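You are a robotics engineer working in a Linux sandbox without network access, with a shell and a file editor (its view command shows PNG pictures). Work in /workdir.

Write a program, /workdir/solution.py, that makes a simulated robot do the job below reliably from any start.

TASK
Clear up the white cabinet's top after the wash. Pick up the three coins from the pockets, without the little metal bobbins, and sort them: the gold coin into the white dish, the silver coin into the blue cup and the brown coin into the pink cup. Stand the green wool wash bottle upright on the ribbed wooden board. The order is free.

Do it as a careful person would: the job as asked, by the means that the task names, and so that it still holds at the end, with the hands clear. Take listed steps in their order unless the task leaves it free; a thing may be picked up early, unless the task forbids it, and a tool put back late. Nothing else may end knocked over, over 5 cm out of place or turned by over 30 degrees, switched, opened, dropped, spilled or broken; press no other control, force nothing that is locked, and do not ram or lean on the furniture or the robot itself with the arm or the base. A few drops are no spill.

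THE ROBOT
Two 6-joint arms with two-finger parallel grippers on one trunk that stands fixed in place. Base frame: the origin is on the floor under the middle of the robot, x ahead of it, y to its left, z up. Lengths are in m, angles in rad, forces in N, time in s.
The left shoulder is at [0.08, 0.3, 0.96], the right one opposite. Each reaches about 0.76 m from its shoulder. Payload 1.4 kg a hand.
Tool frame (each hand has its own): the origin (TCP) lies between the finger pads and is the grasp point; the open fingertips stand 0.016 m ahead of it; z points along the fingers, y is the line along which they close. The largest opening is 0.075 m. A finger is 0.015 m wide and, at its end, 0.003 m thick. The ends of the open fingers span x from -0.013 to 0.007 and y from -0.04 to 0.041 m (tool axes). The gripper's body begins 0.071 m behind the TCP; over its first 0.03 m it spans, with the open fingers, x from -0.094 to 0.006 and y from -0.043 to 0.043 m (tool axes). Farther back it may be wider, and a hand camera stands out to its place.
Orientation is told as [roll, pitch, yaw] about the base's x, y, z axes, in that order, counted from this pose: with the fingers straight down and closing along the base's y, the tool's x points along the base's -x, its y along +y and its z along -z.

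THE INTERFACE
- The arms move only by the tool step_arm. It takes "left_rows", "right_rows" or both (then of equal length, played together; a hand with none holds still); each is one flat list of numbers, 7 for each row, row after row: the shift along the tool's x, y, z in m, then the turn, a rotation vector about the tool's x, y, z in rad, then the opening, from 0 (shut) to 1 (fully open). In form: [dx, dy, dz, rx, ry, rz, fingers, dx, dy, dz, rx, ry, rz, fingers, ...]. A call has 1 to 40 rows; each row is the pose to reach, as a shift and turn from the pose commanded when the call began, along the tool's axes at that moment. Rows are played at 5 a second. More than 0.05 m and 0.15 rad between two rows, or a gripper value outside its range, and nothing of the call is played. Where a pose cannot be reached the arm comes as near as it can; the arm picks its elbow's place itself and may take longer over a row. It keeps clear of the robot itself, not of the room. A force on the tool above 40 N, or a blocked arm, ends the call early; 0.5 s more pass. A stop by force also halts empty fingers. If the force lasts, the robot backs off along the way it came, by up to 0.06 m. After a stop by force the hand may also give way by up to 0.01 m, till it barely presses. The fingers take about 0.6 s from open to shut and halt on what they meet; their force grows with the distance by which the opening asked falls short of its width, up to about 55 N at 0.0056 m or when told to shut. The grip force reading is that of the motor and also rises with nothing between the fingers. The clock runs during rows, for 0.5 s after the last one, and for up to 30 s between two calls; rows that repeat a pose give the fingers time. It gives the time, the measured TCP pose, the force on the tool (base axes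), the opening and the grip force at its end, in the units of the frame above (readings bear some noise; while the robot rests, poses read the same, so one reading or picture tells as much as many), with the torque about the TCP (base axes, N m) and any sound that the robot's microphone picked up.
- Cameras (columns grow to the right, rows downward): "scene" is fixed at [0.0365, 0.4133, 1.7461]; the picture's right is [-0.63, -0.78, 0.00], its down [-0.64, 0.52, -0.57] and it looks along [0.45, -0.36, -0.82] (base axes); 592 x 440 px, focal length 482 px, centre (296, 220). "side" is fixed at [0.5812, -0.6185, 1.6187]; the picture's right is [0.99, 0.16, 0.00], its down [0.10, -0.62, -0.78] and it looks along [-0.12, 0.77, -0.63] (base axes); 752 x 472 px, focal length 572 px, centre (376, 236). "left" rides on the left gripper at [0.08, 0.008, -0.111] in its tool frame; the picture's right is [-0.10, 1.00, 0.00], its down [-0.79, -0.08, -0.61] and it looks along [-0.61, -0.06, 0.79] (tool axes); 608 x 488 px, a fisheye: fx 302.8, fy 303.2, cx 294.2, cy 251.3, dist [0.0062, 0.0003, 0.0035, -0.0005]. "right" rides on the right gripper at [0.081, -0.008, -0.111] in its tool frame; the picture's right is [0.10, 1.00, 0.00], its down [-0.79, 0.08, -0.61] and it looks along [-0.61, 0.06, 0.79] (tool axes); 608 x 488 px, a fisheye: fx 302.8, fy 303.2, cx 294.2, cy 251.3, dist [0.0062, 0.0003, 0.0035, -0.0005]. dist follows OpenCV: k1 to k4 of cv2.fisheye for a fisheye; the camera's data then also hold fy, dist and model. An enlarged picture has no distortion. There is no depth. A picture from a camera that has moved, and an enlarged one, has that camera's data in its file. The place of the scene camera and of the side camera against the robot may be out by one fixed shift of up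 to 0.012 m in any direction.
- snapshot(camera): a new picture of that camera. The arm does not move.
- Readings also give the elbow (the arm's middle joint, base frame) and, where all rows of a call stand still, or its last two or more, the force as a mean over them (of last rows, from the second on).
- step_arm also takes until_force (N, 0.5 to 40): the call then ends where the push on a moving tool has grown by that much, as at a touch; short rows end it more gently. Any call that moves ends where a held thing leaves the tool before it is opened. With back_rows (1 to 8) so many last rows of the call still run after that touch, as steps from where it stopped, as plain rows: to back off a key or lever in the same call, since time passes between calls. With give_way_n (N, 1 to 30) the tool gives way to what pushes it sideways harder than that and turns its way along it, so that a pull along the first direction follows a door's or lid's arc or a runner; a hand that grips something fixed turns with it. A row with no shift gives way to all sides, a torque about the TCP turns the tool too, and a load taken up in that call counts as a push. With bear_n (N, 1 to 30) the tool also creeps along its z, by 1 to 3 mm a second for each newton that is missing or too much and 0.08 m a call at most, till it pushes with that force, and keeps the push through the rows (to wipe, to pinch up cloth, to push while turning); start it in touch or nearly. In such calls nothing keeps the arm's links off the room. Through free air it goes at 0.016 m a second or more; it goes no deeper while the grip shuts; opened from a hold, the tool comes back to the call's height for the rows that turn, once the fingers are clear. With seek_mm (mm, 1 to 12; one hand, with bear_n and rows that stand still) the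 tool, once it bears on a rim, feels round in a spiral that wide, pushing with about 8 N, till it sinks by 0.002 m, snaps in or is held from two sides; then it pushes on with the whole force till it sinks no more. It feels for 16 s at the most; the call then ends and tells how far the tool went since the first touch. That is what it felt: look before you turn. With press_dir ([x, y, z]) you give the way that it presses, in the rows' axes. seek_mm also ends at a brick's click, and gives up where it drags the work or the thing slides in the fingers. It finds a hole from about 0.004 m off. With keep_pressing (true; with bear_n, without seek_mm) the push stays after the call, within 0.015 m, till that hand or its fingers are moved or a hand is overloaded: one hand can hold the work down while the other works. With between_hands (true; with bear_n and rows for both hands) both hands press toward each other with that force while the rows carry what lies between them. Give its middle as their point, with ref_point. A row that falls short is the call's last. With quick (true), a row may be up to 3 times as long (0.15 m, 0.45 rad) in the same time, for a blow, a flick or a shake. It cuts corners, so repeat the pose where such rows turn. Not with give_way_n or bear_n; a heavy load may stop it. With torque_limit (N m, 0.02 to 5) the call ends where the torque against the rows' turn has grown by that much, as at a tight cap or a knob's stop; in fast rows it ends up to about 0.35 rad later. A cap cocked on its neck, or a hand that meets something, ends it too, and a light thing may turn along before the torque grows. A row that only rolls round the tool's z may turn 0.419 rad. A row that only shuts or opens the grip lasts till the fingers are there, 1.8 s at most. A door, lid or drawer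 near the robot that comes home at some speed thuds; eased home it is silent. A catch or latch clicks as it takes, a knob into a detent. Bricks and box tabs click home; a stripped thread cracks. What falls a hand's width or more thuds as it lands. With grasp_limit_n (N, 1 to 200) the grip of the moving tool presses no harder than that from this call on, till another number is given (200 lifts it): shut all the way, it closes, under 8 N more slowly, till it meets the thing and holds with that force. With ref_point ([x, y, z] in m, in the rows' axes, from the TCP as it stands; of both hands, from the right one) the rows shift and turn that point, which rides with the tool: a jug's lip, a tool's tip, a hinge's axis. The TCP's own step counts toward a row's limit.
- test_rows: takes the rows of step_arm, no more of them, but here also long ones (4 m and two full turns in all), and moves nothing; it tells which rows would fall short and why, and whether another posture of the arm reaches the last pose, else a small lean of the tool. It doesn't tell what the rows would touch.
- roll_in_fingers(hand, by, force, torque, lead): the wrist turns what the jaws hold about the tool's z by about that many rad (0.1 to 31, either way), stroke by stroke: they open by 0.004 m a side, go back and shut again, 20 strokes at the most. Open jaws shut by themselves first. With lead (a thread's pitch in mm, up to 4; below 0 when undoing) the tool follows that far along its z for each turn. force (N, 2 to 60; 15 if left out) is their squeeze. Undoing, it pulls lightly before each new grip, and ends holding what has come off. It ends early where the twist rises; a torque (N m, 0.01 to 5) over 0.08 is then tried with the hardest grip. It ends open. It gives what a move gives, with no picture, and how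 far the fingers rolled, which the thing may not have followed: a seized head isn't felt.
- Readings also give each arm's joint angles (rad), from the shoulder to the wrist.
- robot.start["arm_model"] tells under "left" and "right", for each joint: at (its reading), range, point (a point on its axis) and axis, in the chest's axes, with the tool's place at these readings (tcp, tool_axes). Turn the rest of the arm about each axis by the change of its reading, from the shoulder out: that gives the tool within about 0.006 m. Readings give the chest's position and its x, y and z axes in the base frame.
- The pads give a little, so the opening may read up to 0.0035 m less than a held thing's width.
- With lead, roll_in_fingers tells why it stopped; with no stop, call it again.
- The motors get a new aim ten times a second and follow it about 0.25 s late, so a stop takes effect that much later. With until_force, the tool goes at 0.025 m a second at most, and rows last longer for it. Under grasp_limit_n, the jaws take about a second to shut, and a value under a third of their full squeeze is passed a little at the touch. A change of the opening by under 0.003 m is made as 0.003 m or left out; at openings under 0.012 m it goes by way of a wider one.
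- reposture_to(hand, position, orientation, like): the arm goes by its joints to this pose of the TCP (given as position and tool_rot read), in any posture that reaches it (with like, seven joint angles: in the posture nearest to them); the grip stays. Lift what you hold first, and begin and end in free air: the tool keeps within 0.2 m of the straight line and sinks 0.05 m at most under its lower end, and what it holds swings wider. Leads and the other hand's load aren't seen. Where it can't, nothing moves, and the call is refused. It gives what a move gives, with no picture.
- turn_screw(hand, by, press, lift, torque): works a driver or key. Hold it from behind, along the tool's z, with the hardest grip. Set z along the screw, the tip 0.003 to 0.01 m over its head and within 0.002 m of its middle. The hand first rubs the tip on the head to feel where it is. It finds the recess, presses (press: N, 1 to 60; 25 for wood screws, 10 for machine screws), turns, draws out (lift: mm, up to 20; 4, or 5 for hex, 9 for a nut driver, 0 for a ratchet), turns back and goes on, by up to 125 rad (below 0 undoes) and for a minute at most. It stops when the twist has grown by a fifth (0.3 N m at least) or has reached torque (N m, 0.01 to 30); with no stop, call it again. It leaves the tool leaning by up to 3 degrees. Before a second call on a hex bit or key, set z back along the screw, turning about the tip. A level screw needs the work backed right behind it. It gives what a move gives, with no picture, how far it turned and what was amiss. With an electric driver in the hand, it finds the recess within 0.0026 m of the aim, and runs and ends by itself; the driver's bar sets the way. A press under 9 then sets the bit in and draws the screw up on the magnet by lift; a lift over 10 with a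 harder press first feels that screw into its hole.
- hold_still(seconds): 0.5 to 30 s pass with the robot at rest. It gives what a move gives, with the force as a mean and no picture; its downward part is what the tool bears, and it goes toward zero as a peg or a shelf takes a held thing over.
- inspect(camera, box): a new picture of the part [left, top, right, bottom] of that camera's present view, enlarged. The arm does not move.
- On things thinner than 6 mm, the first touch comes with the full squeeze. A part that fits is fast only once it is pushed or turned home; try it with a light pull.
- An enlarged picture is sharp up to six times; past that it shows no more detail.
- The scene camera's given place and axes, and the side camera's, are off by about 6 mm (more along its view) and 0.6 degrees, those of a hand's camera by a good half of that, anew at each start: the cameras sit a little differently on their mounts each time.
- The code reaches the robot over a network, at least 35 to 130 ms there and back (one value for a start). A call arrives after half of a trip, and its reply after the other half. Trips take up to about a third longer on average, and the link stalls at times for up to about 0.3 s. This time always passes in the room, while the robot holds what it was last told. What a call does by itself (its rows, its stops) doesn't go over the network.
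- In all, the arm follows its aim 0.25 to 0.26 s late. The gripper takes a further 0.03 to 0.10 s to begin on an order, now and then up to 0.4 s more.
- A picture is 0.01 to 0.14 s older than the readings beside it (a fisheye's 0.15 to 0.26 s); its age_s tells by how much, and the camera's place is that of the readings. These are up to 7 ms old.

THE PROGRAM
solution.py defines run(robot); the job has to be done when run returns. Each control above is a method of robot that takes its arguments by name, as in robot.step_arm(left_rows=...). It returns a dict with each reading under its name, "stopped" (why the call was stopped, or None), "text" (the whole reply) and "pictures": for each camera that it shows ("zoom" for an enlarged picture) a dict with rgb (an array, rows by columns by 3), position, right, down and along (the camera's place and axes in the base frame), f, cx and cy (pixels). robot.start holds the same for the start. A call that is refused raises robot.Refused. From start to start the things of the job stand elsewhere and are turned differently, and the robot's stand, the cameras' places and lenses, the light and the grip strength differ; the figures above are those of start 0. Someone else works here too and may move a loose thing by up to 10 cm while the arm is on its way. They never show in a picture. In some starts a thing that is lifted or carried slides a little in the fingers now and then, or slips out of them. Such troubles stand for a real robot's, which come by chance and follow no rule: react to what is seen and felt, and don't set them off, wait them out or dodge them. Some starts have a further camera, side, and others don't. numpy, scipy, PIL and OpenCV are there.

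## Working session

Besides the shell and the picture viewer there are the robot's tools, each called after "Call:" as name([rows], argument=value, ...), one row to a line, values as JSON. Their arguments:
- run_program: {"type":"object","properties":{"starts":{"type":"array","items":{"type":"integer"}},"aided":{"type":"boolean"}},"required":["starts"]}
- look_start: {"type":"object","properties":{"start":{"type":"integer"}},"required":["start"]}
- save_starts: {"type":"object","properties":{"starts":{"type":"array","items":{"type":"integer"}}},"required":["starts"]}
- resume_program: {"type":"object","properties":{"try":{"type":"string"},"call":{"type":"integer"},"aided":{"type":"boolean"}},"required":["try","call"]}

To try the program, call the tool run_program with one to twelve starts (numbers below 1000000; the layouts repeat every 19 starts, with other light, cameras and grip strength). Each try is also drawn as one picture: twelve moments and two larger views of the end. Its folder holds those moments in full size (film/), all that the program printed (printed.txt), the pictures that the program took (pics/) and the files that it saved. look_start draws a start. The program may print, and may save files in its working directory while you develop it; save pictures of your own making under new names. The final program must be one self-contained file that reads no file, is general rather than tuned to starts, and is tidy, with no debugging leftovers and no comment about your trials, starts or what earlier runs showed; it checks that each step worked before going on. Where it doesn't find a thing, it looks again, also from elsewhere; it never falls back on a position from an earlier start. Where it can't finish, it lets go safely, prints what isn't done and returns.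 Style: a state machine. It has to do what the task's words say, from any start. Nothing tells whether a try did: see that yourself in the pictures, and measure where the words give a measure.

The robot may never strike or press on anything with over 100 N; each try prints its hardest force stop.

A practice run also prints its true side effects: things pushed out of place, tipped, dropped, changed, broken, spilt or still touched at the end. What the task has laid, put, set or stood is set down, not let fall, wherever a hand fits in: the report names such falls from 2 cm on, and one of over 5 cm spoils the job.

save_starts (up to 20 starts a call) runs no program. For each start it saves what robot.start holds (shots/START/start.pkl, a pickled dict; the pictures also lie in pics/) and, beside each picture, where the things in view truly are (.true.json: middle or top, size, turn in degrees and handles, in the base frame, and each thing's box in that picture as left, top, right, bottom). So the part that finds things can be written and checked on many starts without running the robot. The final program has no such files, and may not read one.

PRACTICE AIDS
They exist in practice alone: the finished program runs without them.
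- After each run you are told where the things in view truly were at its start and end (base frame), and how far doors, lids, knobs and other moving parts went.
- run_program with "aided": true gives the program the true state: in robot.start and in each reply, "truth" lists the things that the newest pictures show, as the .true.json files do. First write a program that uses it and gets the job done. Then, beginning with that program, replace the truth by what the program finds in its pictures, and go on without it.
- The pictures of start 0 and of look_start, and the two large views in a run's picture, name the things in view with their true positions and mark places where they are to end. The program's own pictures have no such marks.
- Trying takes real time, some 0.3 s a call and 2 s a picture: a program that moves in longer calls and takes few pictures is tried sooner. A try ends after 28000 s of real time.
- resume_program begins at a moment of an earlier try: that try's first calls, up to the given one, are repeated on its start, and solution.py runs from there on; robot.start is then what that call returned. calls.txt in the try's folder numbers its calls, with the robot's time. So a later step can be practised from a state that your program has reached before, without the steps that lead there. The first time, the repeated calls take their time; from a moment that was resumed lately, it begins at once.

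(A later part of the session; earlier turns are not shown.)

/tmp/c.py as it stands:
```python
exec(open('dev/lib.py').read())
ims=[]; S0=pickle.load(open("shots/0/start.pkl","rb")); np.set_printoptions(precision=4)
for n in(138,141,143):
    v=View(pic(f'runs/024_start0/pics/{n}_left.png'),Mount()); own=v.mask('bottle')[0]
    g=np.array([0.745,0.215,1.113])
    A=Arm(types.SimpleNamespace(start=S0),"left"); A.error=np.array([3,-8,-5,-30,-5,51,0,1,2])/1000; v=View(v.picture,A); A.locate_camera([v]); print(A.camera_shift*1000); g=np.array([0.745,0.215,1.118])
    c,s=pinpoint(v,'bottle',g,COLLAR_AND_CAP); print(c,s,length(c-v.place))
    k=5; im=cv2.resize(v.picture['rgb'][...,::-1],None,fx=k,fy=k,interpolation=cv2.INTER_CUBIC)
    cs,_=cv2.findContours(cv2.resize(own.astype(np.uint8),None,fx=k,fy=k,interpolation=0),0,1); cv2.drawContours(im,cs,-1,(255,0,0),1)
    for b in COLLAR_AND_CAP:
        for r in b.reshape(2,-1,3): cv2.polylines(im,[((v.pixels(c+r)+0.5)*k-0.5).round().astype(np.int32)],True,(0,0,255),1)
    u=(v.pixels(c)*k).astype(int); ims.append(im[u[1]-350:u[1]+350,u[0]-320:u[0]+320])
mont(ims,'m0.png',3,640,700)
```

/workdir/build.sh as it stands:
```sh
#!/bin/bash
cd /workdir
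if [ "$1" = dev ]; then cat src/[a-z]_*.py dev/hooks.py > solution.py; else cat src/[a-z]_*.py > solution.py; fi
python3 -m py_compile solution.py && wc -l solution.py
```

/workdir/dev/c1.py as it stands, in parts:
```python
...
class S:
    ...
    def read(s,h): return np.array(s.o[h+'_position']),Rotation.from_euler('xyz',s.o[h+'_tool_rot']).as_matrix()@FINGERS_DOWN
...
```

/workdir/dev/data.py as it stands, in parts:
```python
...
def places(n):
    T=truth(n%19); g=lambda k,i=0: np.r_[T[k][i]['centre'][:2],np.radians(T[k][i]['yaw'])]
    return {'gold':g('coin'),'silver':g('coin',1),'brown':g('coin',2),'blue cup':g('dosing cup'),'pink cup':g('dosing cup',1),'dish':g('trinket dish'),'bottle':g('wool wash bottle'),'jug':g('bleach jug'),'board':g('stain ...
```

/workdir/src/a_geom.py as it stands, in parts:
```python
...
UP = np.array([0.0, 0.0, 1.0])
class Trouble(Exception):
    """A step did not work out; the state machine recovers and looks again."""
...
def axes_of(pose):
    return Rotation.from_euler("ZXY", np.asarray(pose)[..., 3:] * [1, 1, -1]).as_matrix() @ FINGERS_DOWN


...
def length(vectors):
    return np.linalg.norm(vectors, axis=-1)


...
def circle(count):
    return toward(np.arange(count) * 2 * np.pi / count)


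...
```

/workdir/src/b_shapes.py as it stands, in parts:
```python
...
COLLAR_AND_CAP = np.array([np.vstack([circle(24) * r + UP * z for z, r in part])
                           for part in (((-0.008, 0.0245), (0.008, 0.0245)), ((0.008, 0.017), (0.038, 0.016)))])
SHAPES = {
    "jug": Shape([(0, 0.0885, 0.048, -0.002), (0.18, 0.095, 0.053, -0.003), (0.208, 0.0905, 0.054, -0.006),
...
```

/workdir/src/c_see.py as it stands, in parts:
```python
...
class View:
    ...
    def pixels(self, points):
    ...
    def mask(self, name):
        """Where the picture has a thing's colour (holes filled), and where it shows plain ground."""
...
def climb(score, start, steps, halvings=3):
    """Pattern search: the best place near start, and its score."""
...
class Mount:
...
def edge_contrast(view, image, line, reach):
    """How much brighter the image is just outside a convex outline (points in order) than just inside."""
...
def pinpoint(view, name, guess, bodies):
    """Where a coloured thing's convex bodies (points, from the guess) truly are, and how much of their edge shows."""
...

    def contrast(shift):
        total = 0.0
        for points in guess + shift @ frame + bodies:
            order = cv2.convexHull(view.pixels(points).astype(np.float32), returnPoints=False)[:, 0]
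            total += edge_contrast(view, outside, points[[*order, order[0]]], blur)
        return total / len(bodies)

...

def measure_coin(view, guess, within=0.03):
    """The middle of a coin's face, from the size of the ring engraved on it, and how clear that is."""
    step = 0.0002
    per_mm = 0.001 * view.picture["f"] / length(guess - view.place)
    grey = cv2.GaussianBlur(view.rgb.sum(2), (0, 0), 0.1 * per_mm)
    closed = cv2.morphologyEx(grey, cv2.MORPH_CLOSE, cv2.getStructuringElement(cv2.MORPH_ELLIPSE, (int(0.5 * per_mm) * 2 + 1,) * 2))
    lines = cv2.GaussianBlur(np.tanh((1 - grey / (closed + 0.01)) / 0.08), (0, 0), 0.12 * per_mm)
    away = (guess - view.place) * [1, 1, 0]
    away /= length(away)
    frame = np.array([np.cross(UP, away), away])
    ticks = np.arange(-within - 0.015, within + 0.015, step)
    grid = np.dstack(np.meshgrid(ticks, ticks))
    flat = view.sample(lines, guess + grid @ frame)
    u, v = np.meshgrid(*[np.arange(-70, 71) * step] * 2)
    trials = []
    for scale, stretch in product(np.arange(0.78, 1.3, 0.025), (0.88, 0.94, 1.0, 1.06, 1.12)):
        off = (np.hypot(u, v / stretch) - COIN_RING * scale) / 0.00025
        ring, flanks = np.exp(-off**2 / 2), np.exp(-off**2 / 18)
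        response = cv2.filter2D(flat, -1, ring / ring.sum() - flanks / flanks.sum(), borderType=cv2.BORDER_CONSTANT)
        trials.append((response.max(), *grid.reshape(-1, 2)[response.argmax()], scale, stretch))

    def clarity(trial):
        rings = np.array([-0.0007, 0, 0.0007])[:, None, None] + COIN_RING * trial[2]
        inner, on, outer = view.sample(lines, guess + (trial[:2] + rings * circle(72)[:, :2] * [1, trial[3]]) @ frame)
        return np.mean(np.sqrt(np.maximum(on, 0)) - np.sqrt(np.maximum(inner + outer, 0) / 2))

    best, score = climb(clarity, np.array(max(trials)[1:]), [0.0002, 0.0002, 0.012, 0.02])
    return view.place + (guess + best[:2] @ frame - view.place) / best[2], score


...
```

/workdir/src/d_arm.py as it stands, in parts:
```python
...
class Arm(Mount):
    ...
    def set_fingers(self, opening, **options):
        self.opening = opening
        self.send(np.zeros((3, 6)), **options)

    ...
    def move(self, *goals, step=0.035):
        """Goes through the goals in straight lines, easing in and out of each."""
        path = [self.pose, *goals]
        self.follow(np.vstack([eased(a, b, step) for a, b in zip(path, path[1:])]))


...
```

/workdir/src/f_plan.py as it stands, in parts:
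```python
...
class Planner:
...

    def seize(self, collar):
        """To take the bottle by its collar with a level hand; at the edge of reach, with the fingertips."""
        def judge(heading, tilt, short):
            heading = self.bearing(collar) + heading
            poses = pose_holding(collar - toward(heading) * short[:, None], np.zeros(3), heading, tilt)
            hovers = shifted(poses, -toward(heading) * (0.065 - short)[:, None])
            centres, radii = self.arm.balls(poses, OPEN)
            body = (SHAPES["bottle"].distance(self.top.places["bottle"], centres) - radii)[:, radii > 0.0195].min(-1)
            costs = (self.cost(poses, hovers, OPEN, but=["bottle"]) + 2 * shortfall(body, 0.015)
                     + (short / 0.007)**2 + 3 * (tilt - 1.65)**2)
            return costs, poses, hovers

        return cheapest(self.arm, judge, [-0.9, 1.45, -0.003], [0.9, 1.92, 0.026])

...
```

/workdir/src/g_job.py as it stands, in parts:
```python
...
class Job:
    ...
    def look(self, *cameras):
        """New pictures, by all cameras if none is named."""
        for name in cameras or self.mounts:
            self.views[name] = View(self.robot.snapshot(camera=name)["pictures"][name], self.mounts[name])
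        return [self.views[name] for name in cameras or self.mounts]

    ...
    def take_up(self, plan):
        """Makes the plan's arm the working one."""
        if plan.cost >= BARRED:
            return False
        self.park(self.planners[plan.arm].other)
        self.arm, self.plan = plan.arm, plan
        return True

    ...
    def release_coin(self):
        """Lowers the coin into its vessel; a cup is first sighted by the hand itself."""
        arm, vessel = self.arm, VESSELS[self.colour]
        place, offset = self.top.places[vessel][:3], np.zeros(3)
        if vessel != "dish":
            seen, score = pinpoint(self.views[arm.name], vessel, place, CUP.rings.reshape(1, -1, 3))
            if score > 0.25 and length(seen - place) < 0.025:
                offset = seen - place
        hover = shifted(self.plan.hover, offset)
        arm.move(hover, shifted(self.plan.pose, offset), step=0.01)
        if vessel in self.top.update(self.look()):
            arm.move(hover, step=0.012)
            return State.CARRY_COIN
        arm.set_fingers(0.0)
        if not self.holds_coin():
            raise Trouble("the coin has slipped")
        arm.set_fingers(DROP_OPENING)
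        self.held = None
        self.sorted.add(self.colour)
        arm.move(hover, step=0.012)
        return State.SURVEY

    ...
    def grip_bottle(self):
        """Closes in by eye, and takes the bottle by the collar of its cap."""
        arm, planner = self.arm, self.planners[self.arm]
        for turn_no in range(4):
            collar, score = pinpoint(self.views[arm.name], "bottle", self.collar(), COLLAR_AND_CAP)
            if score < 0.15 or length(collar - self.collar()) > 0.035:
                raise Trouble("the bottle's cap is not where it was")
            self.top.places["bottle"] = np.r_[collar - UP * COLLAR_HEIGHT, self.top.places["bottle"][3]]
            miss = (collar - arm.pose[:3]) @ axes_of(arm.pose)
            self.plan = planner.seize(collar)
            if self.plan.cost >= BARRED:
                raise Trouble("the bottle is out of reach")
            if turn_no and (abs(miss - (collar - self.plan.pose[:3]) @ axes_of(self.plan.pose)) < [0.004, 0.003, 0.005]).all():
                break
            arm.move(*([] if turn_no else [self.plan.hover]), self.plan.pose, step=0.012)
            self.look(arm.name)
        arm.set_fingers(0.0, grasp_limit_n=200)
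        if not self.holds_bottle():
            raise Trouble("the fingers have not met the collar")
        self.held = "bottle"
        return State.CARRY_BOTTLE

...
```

View /workdir/m0.png

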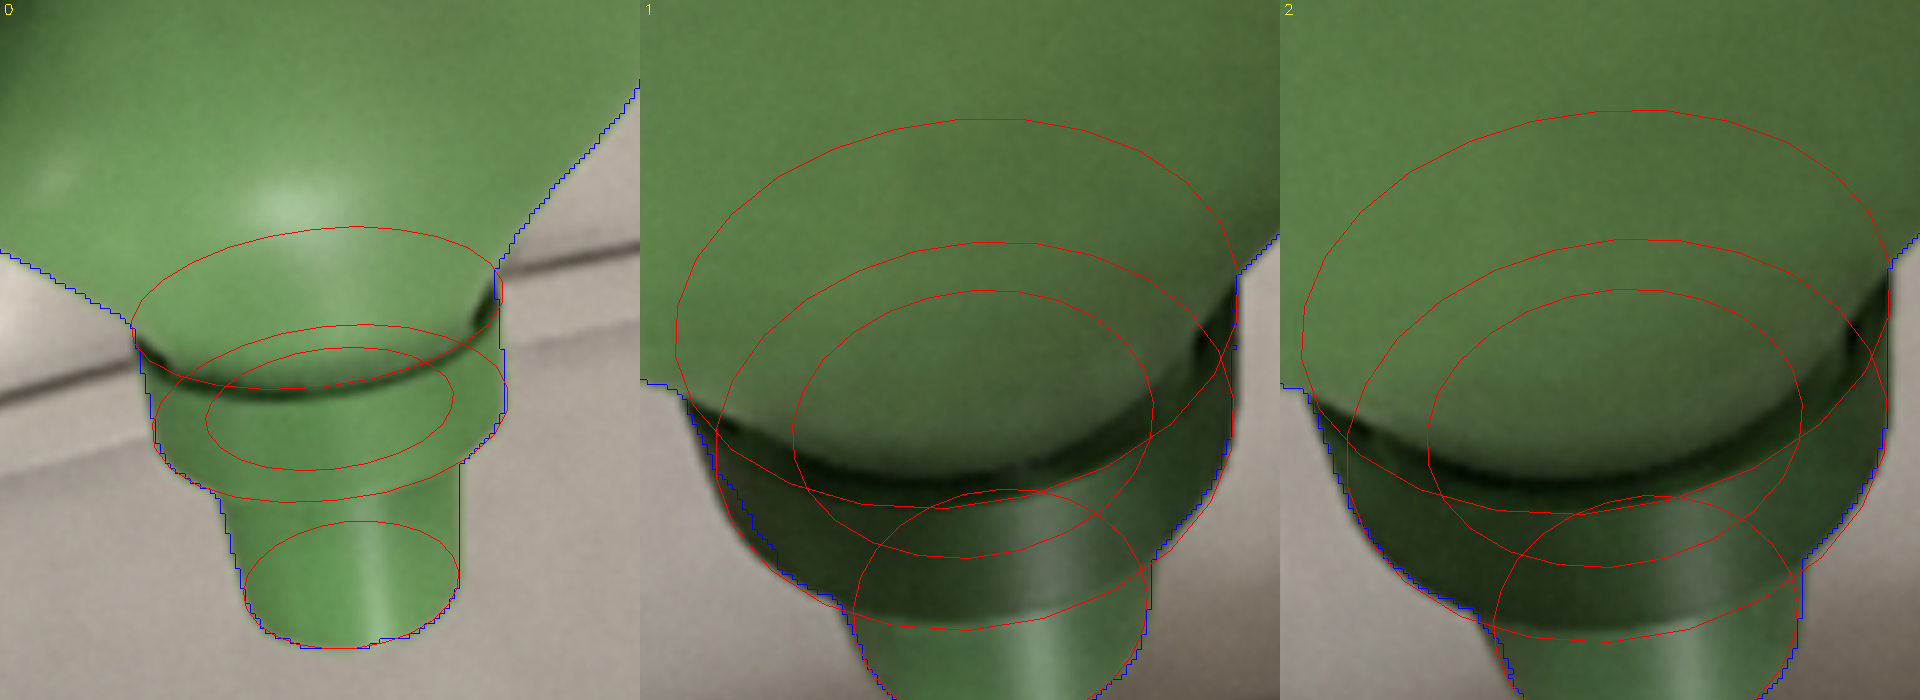

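```bash
cd /workdir; python3 - <<'E'
p='src/c_see.py'; s=open(p).read()
old=s[s.index("    def contrast(shift):"):s.index("def measure_coin")]
new='''    def contrast(shift, image, reach):
        total = 0.0
        for points in guess + shift @ frame + bodies:
            order = cv2.convexHull(view.pixels(points).astype(np.float32), returnPoints=False)[:, 0]
            total += edge_contrast(view, image, points[[*order, order[0]]], reach)
        return total / len(bodies)

    foreign, light = 1 - view.mask(name)[0].astype(np.float32), np.minimum(view.rgb.min(2), 0.9)
    for image, reach, steps in ((foreign, 8.0, [0, 0.004, 0.004]), (foreign, 3.0, [0.004, 0.002, 0.002]), (light, 1.0, [0.001, 0.0005, 0.0005])):
        image = cv2.GaussianBlur(image, (0, 0), reach)
        shift = climb(lambda trial: contrast(trial, image, reach), shift, steps, 2)[0]
    return guess + shift @ frame, contrast(shift, foreign, 3.0)


'''
s=s.replace(old,new); open(p,'w').write(s)
p='src/b_shapes.py'; s=open(p).read()
s=s.replace("SHAPES = {","CUP_OUTSIDE = np.array([np.vstack([circle(24) * r + UP * z for z, r in ((0, 0.0235), (0.062, 0.0302))])])\nSHAPES = {"); open(p,'w').write(s)
p='src/g_job.py'; s=open(p).read()
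s=s.replace("CUP.rings.reshape(1, -1, 3)","CUP_OUTSIDE").replace("score > 0.25 and length(seen - place)","score > 0.4 and length(seen - place)")
old=s[s.index("        arm, planner = self.arm, self.planners[self.arm]\n        for turn_no"):s.index("        arm.set_fingers(0.0, grasp_limit_n=200)")]
new='''        arm, bottle, collar = self.arm, self.top.places["bottle"], self.collar()
        for closing_in in (True, False, False, False):
            collar, score = pinpoint(self.views[arm.name], "bottle", collar, COLLAR_AND_CAP)
            if score < 0.2 or length(collar - self.collar()) > 0.035:
                raise Trouble("the bottle's cap is not where it was")
            bottle[:2] = collar[:2]
            plan = self.planners[arm].seize(collar, None if closing_in else plan.pose)
            if not self.take_up(plan):
                raise Trouble("the bottle is out of reach")
            if (abs((plan.pose - arm.pose)[:3] @ axes_of(arm.pose)) < [0.004, 0.003, 0.005]).all():
                break
            arm.move(*[plan.hover] * closing_in, plan.pose, step=0.012)
            self.look(arm.name)
'''
s=s.replace(old,new); open(p,'w').write(s)
p='src/f_plan.py'; s=open(p).read()
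s=s.replace("def seize(self, collar):","def seize(self, collar, like=None):")
s=s.replace("+ (short / 0.007)**2 + 3 * (tilt - 1.65)**2)","+ (short / 0.007)**2 + (3 * (tilt - 1.65)**2 if like is None else 100 * length(poses[:, 3:] - like[3:])**2))")
open(p,'w').write(s)
E
python3 /tmp/c.py; ./build.sh dev
```

```text
[-1.4833  2.8854  2.1438]
[0.7513 0.2178 1.1197] 0.42490235 0.2072496564646452
[2.0452 2.8534 6.2993]
[0.7537 0.222  1.1202] 0.38026953 0.13467039391785818
[-1.5827  2.8629  2.5108]
[0.7485 0.2182 1.1234] 0.40295008 0.12844525579073995
1412 solution.py
```

Call:
run_program(starts=[57,58,61,63], aided=true)

```text
start 57: the program ran to its end; ended at 208 s after 139 calls; force stops 0; side effects: none; picture: runs/025_start57/film.png
truly, at the start (base frame, m): coin middle [0.46, -0.035, 0.883], turned -90.0 degrees; trinket dish middle [0.633, -0.052, 0.882], turned -148.0 degrees; coin middle [0.44, 0.045, 0.883], turned -90.0 degrees; dosing cup middle [0.668, 0.099, 0.901], turned -83.0 degrees; coin middle [0.44, 0.125, 0.883], turned -90.0 degrees; dosing cup middle [0.64, 0.184, 0.901], turned -104.0 degrees; wool wash bottle middle [0.743, 0.211, 0.993], turned 85.0 degrees; stain board middle [0.44, 0.345, 0.879], turned -117.0 degrees; bobbin middle [0.44, 0.125, 0.876], turned -90.0 degrees; steel bobbin middle [0.44, 0.045, 0.876], turned -90.0 degrees; steel bobbin middle [0.46, -0.035, 0.876], turned -90.0 degrees; washer cancel button middle [0.33, 0.614, 0.75], slid to -0.0 (shut 0.0, open 0.004); bleach jug middle [0.62, 0.369, 1.053], turned -90.0 degrees; washer start button middle [0.33, 0.662, 0.75], slid to -0.0 (shut 0.0, open 0.004); butane regulator middle [0.587, 0.295, 0.609], turned to 0.0 degrees (shut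 90.0, open 0.0); limescale remover bottle middle [0.533, -0.147, 0.555], turned -91.0 degrees
truly, at the end (base frame, m): coin middle [0.632, -0.047, 0.879], turned -93.0 degrees; trinket dish middle [0.633, -0.052, 0.882], turned -148.0 degrees; coin middle [0.667, 0.101, 0.875], turned -138.0 degrees; dosing cup middle [0.668, 0.099, 0.901], turned -83.0 degrees; dosing cup middle [0.64, 0.184, 0.901], turned -103.0 degrees; wool wash bottle middle [0.43, 0.338, 1.011], turned 102.0 degrees; stain board middle [0.44, 0.345, 0.879], turned -117.0 degrees; wool wash bottle cap middle [0.429, 0.343, 1.146], turned 102.0 degrees; bobbin middle [0.44, 0.125, 0.876], turned -90.0 degrees; steel bobbin middle [0.44, 0.045, 0.876], turned -90.0 degrees; bleach jug cap middle [0.62, 0.37, 1.227], turned -90.0 degrees; bleach jug middle [0.62, 0.369, 1.053], turned -90.0 degrees; steel bobbin middle [0.459, -0.033, 0.876], turned -89.0 degrees
truly, parts that move: washer cancel button slides from 0 (shut) to 4 (open) mm: -0 at the start, -0 to -0 on the way, -0 at the end; washer start button slides from 0 (shut) to 4 (open) mm: -0 at the start, -0 to -0 on the way, -0 at the end; butane regulator turns from 90 (shut) to 0 (open) degrees: 0 at the start, 0 to 0 on the way, 0 at the end; washer wall switch turns from -7 (shut) to 7 (open) degrees: 7 at the start, 7 to 7 on the way, 7 at the end

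start 58: the program ran to its end; ended at 283 s after 199 calls; force stops 0; side effects: none; picture: runs/025_start58/film.png
truly, at the start (base frame, m): coin middle [0.46, -0.115, 0.883], turned -90.0 degrees; trinket dish middle [0.504, -0.23, 0.882], turned 19.0 degrees; coin middle [0.44, -0.035, 0.883], turned -90.0 degrees; dosing cup middle [0.512, 0.019, 0.901], turned 74.0 degrees; coin middle [0.44, 0.045, 0.883], turned -90.0 degrees; dosing cup middle [0.454, 0.103, 0.901], turned 91.0 degrees; wool wash bottle middle [0.805, 0.112, 0.993], turned -175.0 degrees; stain board middle [0.455, 0.299, 0.879], turned -173.0 degrees; steel bobbin middle [0.46, -0.115, 0.876], turned -90.0 degrees; bobbin middle [0.44, 0.045, 0.876], turned -90.0 degrees; steel bobbin middle [0.44, -0.035, 0.876], turned -90.0 degrees; washer cancel button middle [0.33, 0.614, 0.75], slid to -0.0 (shut 0.0, open 0.004); bleach jug middle [0.62, 0.369, 1.053], turned -90.0 degrees; washer start button middle [0.33, 0.662, 0.75], slid to -0.0 (shut 0.0, open 0.004); butane regulator middle [0.587, 0.295, 0.609], turned to 0.0 degrees (shut 90.0, open 0.0); floor cleaner bottle middle [0.452, -0.053, 0.58], turned -93.0 degrees
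truly, at the end (base frame, m): coin middle [0.502, -0.234, 0.879], turned -93.0 degrees; trinket dish middle [0.504, -0.23, 0.882], turned 19.0 degrees; coin middle [0.516, 0.024, 0.875], turned -90.0 degrees; dosing cup middle [0.512, 0.019, 0.901], turned 74.0 degrees; dosing cup middle [0.454, 0.103, 0.901], turned 91.0 degrees; wool wash bottle middle [0.805, 0.112, 0.993], turned -175.0 degrees; stain board middle [0.455, 0.299, 0.879], turned -173.0 degrees; steel bobbin middle [0.46, -0.115, 0.876], turned -90.0 degrees; bobbin middle [0.439, 0.045, 0.876], turned -91.0 degrees; steel bobbin middle [0.44, -0.035, 0.876], turned -90.0 degrees; bleach jug cap middle [0.62, 0.37, 1.227], turned -90.0 degrees; bleach jug middle [0.62, 0.369, 1.053], turned -90.0 degrees
truly, parts that move: washer cancel button slides from 0 (shut) to 4 (open) mm: -0 at the start, -0 to -0 on the way, -0 at the end; washer start button slides from 0 (shut) to 4 (open) mm: -0 at the start, -0 to -0 on the way, -0 at the end; butane regulator turns from 90 (shut) to 0 (open) degrees: 0 at the start, 0 to 0 on the way, 0 at the end; washer wall switch turns from -7 (shut) to 7 (open) degrees: 7 at the start, 7 to 7 on the way, 7 at the end
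GRIP_BOTTLE: the bottle's cap is not where it was
GRIP_BOTTLE: the bottle's cap is not where it was
GRIP_BOTTLE: the bottle's cap is not where it was
GRIP_BOTTLE: the bottle's cap is not where it was
GRIP_BOTTLE: the bottle's cap is not where it was
Not done: the wool wash bottle does not stand on the board.

start 61: the program ran to its end; ended at 285 s after 194 calls; force stops 0; side effects: none; picture: runs/025_start61/film.png
truly, at the start (base frame, m): coin middle [0.581, -0.15, 0.883], turned -90.0 degrees; trinket dish middle [0.749, -0.179, 0.882], turned 151.0 degrees; coin middle [0.561, -0.07, 0.883], turned -90.0 degrees; dosing cup middle [0.727, -0.037, 0.901], turned -60.0 degrees; coin middle [0.561, 0.01, 0.883], turned -90.0 degrees; dosing cup middle [0.702, 0.056, 0.901], turned 18.0 degrees; wool wash bottle middle [0.796, 0.196, 0.993], turned 167.0 degrees; stain board middle [0.584, 0.203, 0.879], turned -118.0 degrees; steel bobbin middle [0.581, -0.15, 0.876], turned -90.0 degrees; steel bobbin middle [0.561, -0.07, 0.876], turned -90.0 degrees; bleach jug middle [0.62, 0.419, 1.053], turned -90.0 degrees; bobbin middle [0.561, 0.01, 0.876], turned -90.0 degrees; washer cancel button middle [0.33, 0.664, 0.75], slid to -0.0 (shut 0.0, open 0.004); butane regulator middle [0.587, 0.345, 0.609], turned to 0.0 degrees (shut 90.0, open 0.0); washer start button middle [0.33, 0.712, 0.75], slid to -0.0 (shut 0.0, open 0.004); cabinet left door middle [0.355, 0.35, 0.442], turned to 0.0 degrees (shut 0.0, open 105.0)
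truly, at the end (base frame, m): coin middle [0.733, -0.173, 0.879], turned -153.0 degrees; trinket dish middle [0.749, -0.179, 0.882], turned 152.0 degrees; coin middle [0.723, -0.041, 0.875], turned 48.0 degrees; dosing cup middle [0.728, -0.039, 0.901], turned -61.0 degrees; dosing cup middle [0.702, 0.056, 0.901], turned 18.0 degrees; wool wash bottle middle [0.796, 0.196, 0.993], turned 167.0 degrees; stain board middle [0.584, 0.203, 0.879], turned -118.0 degrees; bleach jug cap middle [0.62, 0.42, 1.227], turned -90.0 degrees; bleach jug middle [0.62, 0.419, 1.053], turned -90.0 degrees; steel bobbin middle [0.581, -0.149, 0.876], turned -91.0 degrees; steel bobbin middle [0.56, -0.069, 0.876], turned -89.0 degrees
truly, parts that move: washer cancel button slides from 0 (shut) to 4 (open) mm: -0 at the start, -0 to -0 on the way, -0 at the end; butane regulator turns from 90 (shut) to 0 (open) degrees: 0 at the start, 0 to 0 on the way, 0 at the end; washer start button slides from 0 (shut) to 4 (open) mm: -0 at the start, -0 to -0 on the way, -0 at the end; cabinet left door turns from 0 (shut) to 105 (open) degrees: 0 at the start, 0 to 0 on the way, 0 at the end; washer wall switch turns from -7 (shut) to 7 (open) degrees: 7 at the start, 7 to 7 on the way, 7 at the end; hot tap turns from 0 (shut) to 120 (open) degrees: 0 at the start, 0 to 0 on the way, 0 at the end
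GRIP_BOTTLE: the bottle's cap is not where it was
GRIP_BOTTLE: the bottle's cap is not where it was
GRIP_BOTTLE: the bottle's cap is not where it was
GRIP_BOTTLE: the bottle's cap is not where it was
GRIP_BOTTLE: the bottle's cap is not where it was
Not done: the wool wash bottle does not stand on the board.

start 63: the program ran to its end; ended at 413 s after 308 calls; force stops 0; side effects: none; picture: runs/025_start63/film.png
truly, at the start (base frame, m): coin middle [0.536, -0.25, 0.883], turned -90.0 degrees; trinket dish middle [0.64, -0.297, 0.882], turned -78.0 degrees; coin middle [0.516, -0.17, 0.883], turned -90.0 degrees; dosing cup middle [0.587, -0.046, 0.901], turned 118.0 degrees; coin middle [0.516, -0.09, 0.883], turned -90.0 degrees; dosing cup middle [0.479, 0.001, 0.901], turned -115.0 degrees; wool wash bottle middle [0.818, -0.157, 0.993], turned 43.0 degrees; stain board middle [0.662, 0.092, 0.879], turned 100.0 degrees; steel bobbin middle [0.516, -0.17, 0.876], turned -90.0 degrees; steel bobbin middle [0.536, -0.25, 0.876], turned -90.0 degrees; bobbin middle [0.516, -0.09, 0.876], turned -90.0 degrees; bleach jug middle [0.57, 0.319, 1.053], turned -90.0 degrees; washer cancel button middle [0.28, 0.564, 0.75], slid to -0.0 (shut 0.0, open 0.004); limescale remover bottle middle [0.398, -0.196, 0.555], turned -94.0 degrees; floor cleaner bottle middle [0.402, -0.103, 0.58], turned -93.0 degrees; washer start button middle [0.28, 0.611, 0.75], slid to -0.0 (shut 0.0, open 0.004)
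truly, at the end (base frame, m): coin middle [0.647, -0.292, 0.879], turned -104.0 degrees; trinket dish middle [0.64, -0.297, 0.882], turned -79.0 degrees; dosing cup middle [0.587, -0.046, 0.901], turned 118.0 degrees; coin middle [0.516, -0.09, 0.883], turned -90.0 degrees; dosing cup middle [0.479, 0.001, 0.901], turned -115.0 degrees; wool wash bottle middle [0.818, -0.157, 0.993], turned 43.0 degrees; stain board middle [0.662, 0.092, 0.879], turned 100.0 degrees; bleach jug cap middle [0.57, 0.32, 1.227], turned -90.0 degrees; bleach jug middle [0.57, 0.319, 1.053], turned -90.0 degrees; steel bobbin middle [0.516, -0.17, 0.876], turned -90.0 degrees; steel bobbin middle [0.536, -0.25, 0.876], turned -90.0 degrees; bobbin middle [0.516, -0.09, 0.876], turned -90.0 degrees
truly, parts that move: washer cancel button slides from 0 (shut) to 4 (open) mm: -0 at the start, -0 to -0 on the way, -0 at the end; washer start button slides from 0 (shut) to 4 (open) mm: -0 at the start, -0 to -0 on the way, -0 at the end; hot tap turns from 0 (shut) to 120 (open) degrees: 0 at the start, 0 to 0 on the way, 0 at the end; washer wall switch turns from -7 (shut) to 7 (open) degrees: 7 at the start, 7 to 7 on the way, 7 at the end; gas cock turns from 90 (shut) to 0 (open) degrees: -0 at the start, -0 to -0 on the way, -0 at the end
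GRIP_COIN: the coin is no longer where it was
GRIP_COIN: the coin is no longer where it was
GRIP_COIN: the coin is no longer where it was
GRIP_COIN: the coin is no longer where it was
GRIP_COIN: the coin is no longer where it was
GRIP_BOTTLE: the bottle's cap is not where it was
GRIP_BOTTLE: the bottle's cap is not where it was
GRIP_BOTTLE: the bottle's cap is not where it was
GRIP_BOTTLE: the bottle's cap is not where it was
GRIP_BOTTLE: the bottle's cap is not where it was
Not done: the brown coin is not in the pink cup.
Not done: the wool wash bottle does not stand on the board.
```

```bash
cd /workdir; awk '/REACH_BOTTLE/{c++} c==1' runs/025_start57/log.txt | cut -c1-200; for n in 58 61 63; do echo == $n; grep errs runs/025_start$n/log.txt | cut -c1-330; awk '/REACH_BOTTLE/{c++} c==1' runs/025_start$n/log.txt | head -6| cut -c1-200; done; grep -B8 -m1 '!!' runs/025_start63/log.txt | cut -c1-200; grep -h 'pin .* cup\|fingers 0.031' runs/025*/log.txt | cut -c1-190
```

```text
REACH_BOTTLE call 113 t 144 cpu 38 left silver
   plan 0.0 left [0.736 0.216 1.113 0.288 0.    1.654] q [-0.25  0.84  1.   -0.32  0.53 -0.  ]
GRIP_BOTTLE call 118 t 153 cpu 41 left silver
   pin bottle 0.44 [0.751 0.218 1.119] d [15  2  6] tool [-2 -2 78] err [8 7]
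   plan 0.0 left [0.751 0.218 1.119 0.219 0.    1.701] q [-0.22  0.88  0.94 -0.35  0.43  0.01]
   pin bottle 0.33 [0.749 0.221 1.121] d [-2  3  2] tool [-3  4 -2] err [ 6 10]
   plan 0.0 left [0.748 0.221 1.121 0.225 0.    1.7  ] q [-0.22  0.86  0.96 -0.35  0.44  0.01]
   pin bottle 0.33 [0.748 0.221 1.123] d [0 0 1] tool [-13  -1  -1] err [ 5 10]
   plan 0.0 left [0.748 0.221 1.123 0.233 0.    1.701] q [-0.22  0.86  0.95 -0.35  0.45  0.01]
   pin bottle 0.39 [0.747 0.217 1.121] d [-2 -3 -2] tool [ 6 -4 -1] err [4 6]
   plan 0.0 left [0.747 0.217 1.121 0.234 0.    1.7  ] q [-0.23  0.86  0.96 -0.36  0.46  0.01]
   fingers 0.000: gap 0.0748 -> 0.0470 at [0.745 0.217 1.122 0.228 0.001 1.706] ([0.743, 0.211, 0.993], 0) -> ([0.743, 0.211, 0.993], 0)
CARRY_BOTTLE call 127 t 166 cpu 43 left silver
   plan 0.2 left [0.434 0.346 1.14  0.53  0.001 1.706] q [-0.16 -0.38  2.42 -0.61  0.69  0.06]
   hop 8 lift 96
RELEASE_BOTTLE call 132 t 197 cpu 46 left silver
   fingers 0.075: gap 0.0470 -> 0.0748 at [0.435 0.345 1.135 0.527 0.004 1.697] ([0.431, 0.338, 1.011], 0) -> ([0.43, 0.338, 1.011], 0)
SURVEY call 134 t 203 cpu 46 left silver
   moved {'bottle': ([0.422, 0.338], '[-8  0]')}
   specks 0.77(0.436,0.126) 0.74(0.436,0.042) 0.71(0.454,-0.034) stands True
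CHOOSE call 139 t 207 cpu 48 left silver
FINISH call 139 t 207 cpu 48 left silver
END 139 207.2
== 58
   errs {'jug': '[-7  4]', 'bottle': '[-12  -2]', 'board': '[-3 -2]', 'blue cup': '[-3 -1]', 'pink cup': '[-2 -1]', 'dish': '[-2 -2]'} [(array([ 4, -5,  0, 93,  8, 56,  0,  0,  3]), array([22, -5, -3])), (array([ -1,   6,   2, -13, -21,   6,   0,   0,   0]), array([-2,  4,  2]))]
REACH_BOTTLE call 122 t 145 cpu 43 right silver
   plan 1.3 left [ 0.79   0.111  1.113 -0.268  0.     1.831] q [-0.25  0.96  0.91 -0.65 -0.03 -0.06]
GRIP_BOTTLE call 127 t 156 cpu 47 left silver
   pin bottle 0.27 [0.816 0.108 1.125] d [23 -2 12] tool [13  4 88] err [11 -4]
   plan 10.6 left [ 0.796  0.113  1.125 -0.236  0.     1.92 ] q [-0.26  1.02  0.84 -0.73  0.01 -0.05]
   pin bottle 0.15 [0.818 0.107 1.136] d [ 2 -1 11] tool [-1  0 25] err [13 -5]
== 61
   errs {'jug': '[ 2 -2]', 'bottle': '[-4  1]', 'board': '[ 0 -1]', 'blue cup': '[-1  0]', 'pink cup': '[-1 -1]', 'dish': '[-1  1]'} [(array([  5,  -1,  -1, -20,  -9,  -7,   1,   1,   1]), array([-4,  2,  1])), (array([ -3,   0,  -2, -59,  -5,  -5,   0,  -1,   1]), array([-15,   1,   3]))]
REACH_BOTTLE call 113 t 150 cpu 39 right silver
   plan 0.5 left [ 0.79   0.197  1.113 -0.151  0.     1.744] q [-0.14  1.03  0.72 -0.33 -0.    0.  ]
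GRIP_BOTTLE call 118 t 160 cpu 43 left silver
   pin bottle 0.44 [0.803 0.2   1.119] d [11  3  6] tool [ 4  4 76] err [7 4]
   plan 1.6 left [ 0.799  0.201  1.119 -0.147  0.     1.781] q [-0.14  1.1   0.59 -0.31 -0.01  0.  ]
   pin bottle 0.21 [0.806 0.201 1.129] d [3 1 9] tool [-8  3 10] err [10  5]
== 63
   errs {'jug': '[ 3 -3]', 'bottle': '[ 2 -3]', 'board': '[ 4 -2]', 'blue cup': '[ 4 -2]', 'pink cup': '[ 4 -2]', 'dish': '[ 4 -1]'} [(array([  1,   4,   2,  49,  -6, -17,   0,   0,   0]), array([13, -1, -1])), (array([-5, -1, -2, 39, -5, -1,  1, -2,  1]), array([ 8,  1, -1]))]
REACH_BOTTLE call 169 t 216 cpu 63 right silver
   plan 4.5 right [ 0.809 -0.161  1.113  0.168  0.     1.919] q [ 0.19  1.15  0.65 -0.61 -0.01 -0.01]
GRIP_BOTTLE call 174 t 226 cpu 66 right silver
   pin bottle 0.26 [ 0.82  -0.159  1.118] d [0 1 5] tool [19  2 62] err [ 2 -2]
   plan 5.0 right [ 0.808 -0.161  1.118  0.175  0.     1.92 ] q [ 0.19  1.14  0.65 -0.6  -0.01 -0.  ]
   pin bottle 0.08 [ 0.817 -0.161  1.115] d [-3 -2 -2] tool [ 5 -3  8] err [-1 -4]
CHOOSE call 46 t 60 cpu 16 right gold
REACH_COIN call 46 t 60 cpu 16 right 
   plan 0.1 right [ 0.516 -0.097  0.89   0.576  0.     0.387] q [ 0.42  0.71  1.23  0.79  0.06 -0.15]
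   coin 0.43 [ 0.517 -0.089  0.887] d [-3  5  3] tool [-3  5 54] err [1 1 4] hsv [10.43  0.4   0.45]
REACH_COIN call 52 t 67 cpu 19 right brown
   plan 0.1 right [ 0.513 -0.092  0.893  0.618  0.     0.417] q [ 0.43  0.67  1.28  0.75  0.08 -0.18]
GRIP_COIN call 52 t 67 cpu 20 right brown
   coin 0.28 [ 0.497 -0.103  0.892] d [-19 -14   5] tool [15 -2 10] err [-19 -13   9] hsv [221.57   0.47   0.49]
   !! Trouble('the coin is no longer where it was')
   fingers 0.031: gap 0.0236 -> 0.0304 at [ 0.626 -0.05   0.901  0.552 -0.013  0.754] ([0.632, -0.047, 0.895], 22) -> ([0.632, -0.047, 0.879], 0)
   pin pink cup 0.99 [0.64  0.183 0.873] d [ 6 -3  3] tool [65  1 81] err [ 0 -1]
   fingers 0.031: gap 0.0234 -> 0.0314 at [ 0.631  0.181  0.944  0.286 -0.029  0.838] ([0.64, 0.18, 0.938], 30) -> ([0.641, 0.18, 0.875], 0)
   pin blue cup 1.00 [0.668 0.102 0.876] d [5 0 6] tool [62  1 84] err [0 3]
   fingers 0.031: gap 0.0234 -> 0.0314 at [ 0.663  0.105  0.955 -0.276  0.012  0.961] ([0.669, 0.1, 0.946], 35) -> ([0.667, 0.101, 0.875], 180)
   fingers 0.031: gap 0.0236 -> 0.0306 at [ 0.498 -0.235  0.898  0.386  0.004  0.401] ([0.502, -0.234, 0.896], 5) -> ([0.502, -0.234, 0.879], 0)
   pin pink cup 1.00 [0.457 0.104 0.871] d [5 2 1] tool [47  0 99] err [3 1]
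   fingers 0.031: gap 0.0231 -> 0.0313 at [ 0.456  0.102  0.954  0.68  -0.027  0.741] ([0.454, 0.105, 0.945], 9) -> ([0.455, 0.107, 0.875], 0)
   pin blue cup 1.00 [0.515 0.016 0.87 ] d [ 6 -2  0] tool [ 44  -4 104] err [ 3 -3]
   fingers 0.031: gap 0.0235 -> 0.0304 at [0.51  0.013 0.944 0.633 0.007 0.574] ([0.514, 0.022, 0.942], 13) -> ([0.516, 0.024, 0.875], 0)
   pin pink cup 0.99 [0.705 0.06  0.873] d [4 5 3] tool [82  9 74] err [3 4]
   fingers 0.031: gap 0.0236 -> 0.0304 at [ 0.698  0.063  0.95  -0.324 -0.042  1.08 ] ([0.7, 0.056, 0.946], 28) -> ([0.706, 0.054, 0.875], 0)
   fingers 0.031: gap 0.0232 -> 0.0313 at [ 0.725 -0.18   0.908 -0.73   0.717  0.761] ([0.728, -0.175, 0.9], 43) -> ([0.733, -0.173, 0.879], 0)
   pin blue cup 0.84 [ 0.732 -0.043  0.873] d [ 6 -5  3] tool [71 48 50] err [ 5 -6]
   fingers 0.031: gap 0.0236 -> 0.0304 at [ 0.725 -0.048  0.963  0.869 -0.626  1.225] ([0.727, -0.042, 0.958], 51) -> ([0.723, -0.041, 0.875], 180)
   fingers 0.031: gap 0.0234 -> 0.0315 at [ 0.643 -0.294  0.901 -0.144  0.001  0.636] ([0.647, -0.292, 0.894], 16) -> ([0.647, -0.292, 0.879], 0)
   pin blue cup 1.00 [ 0.589 -0.045  0.874] d [-2  3  4] tool [51  3 95] err [2 1]
   fingers 0.031: gap 0.0234 -> 0.0315 at [ 0.585 -0.048  0.951  0.736  0.015  0.724] ([0.587, -0.044, 0.941], 22) -> ([0.582, -0.048, 0.875], 0)
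```

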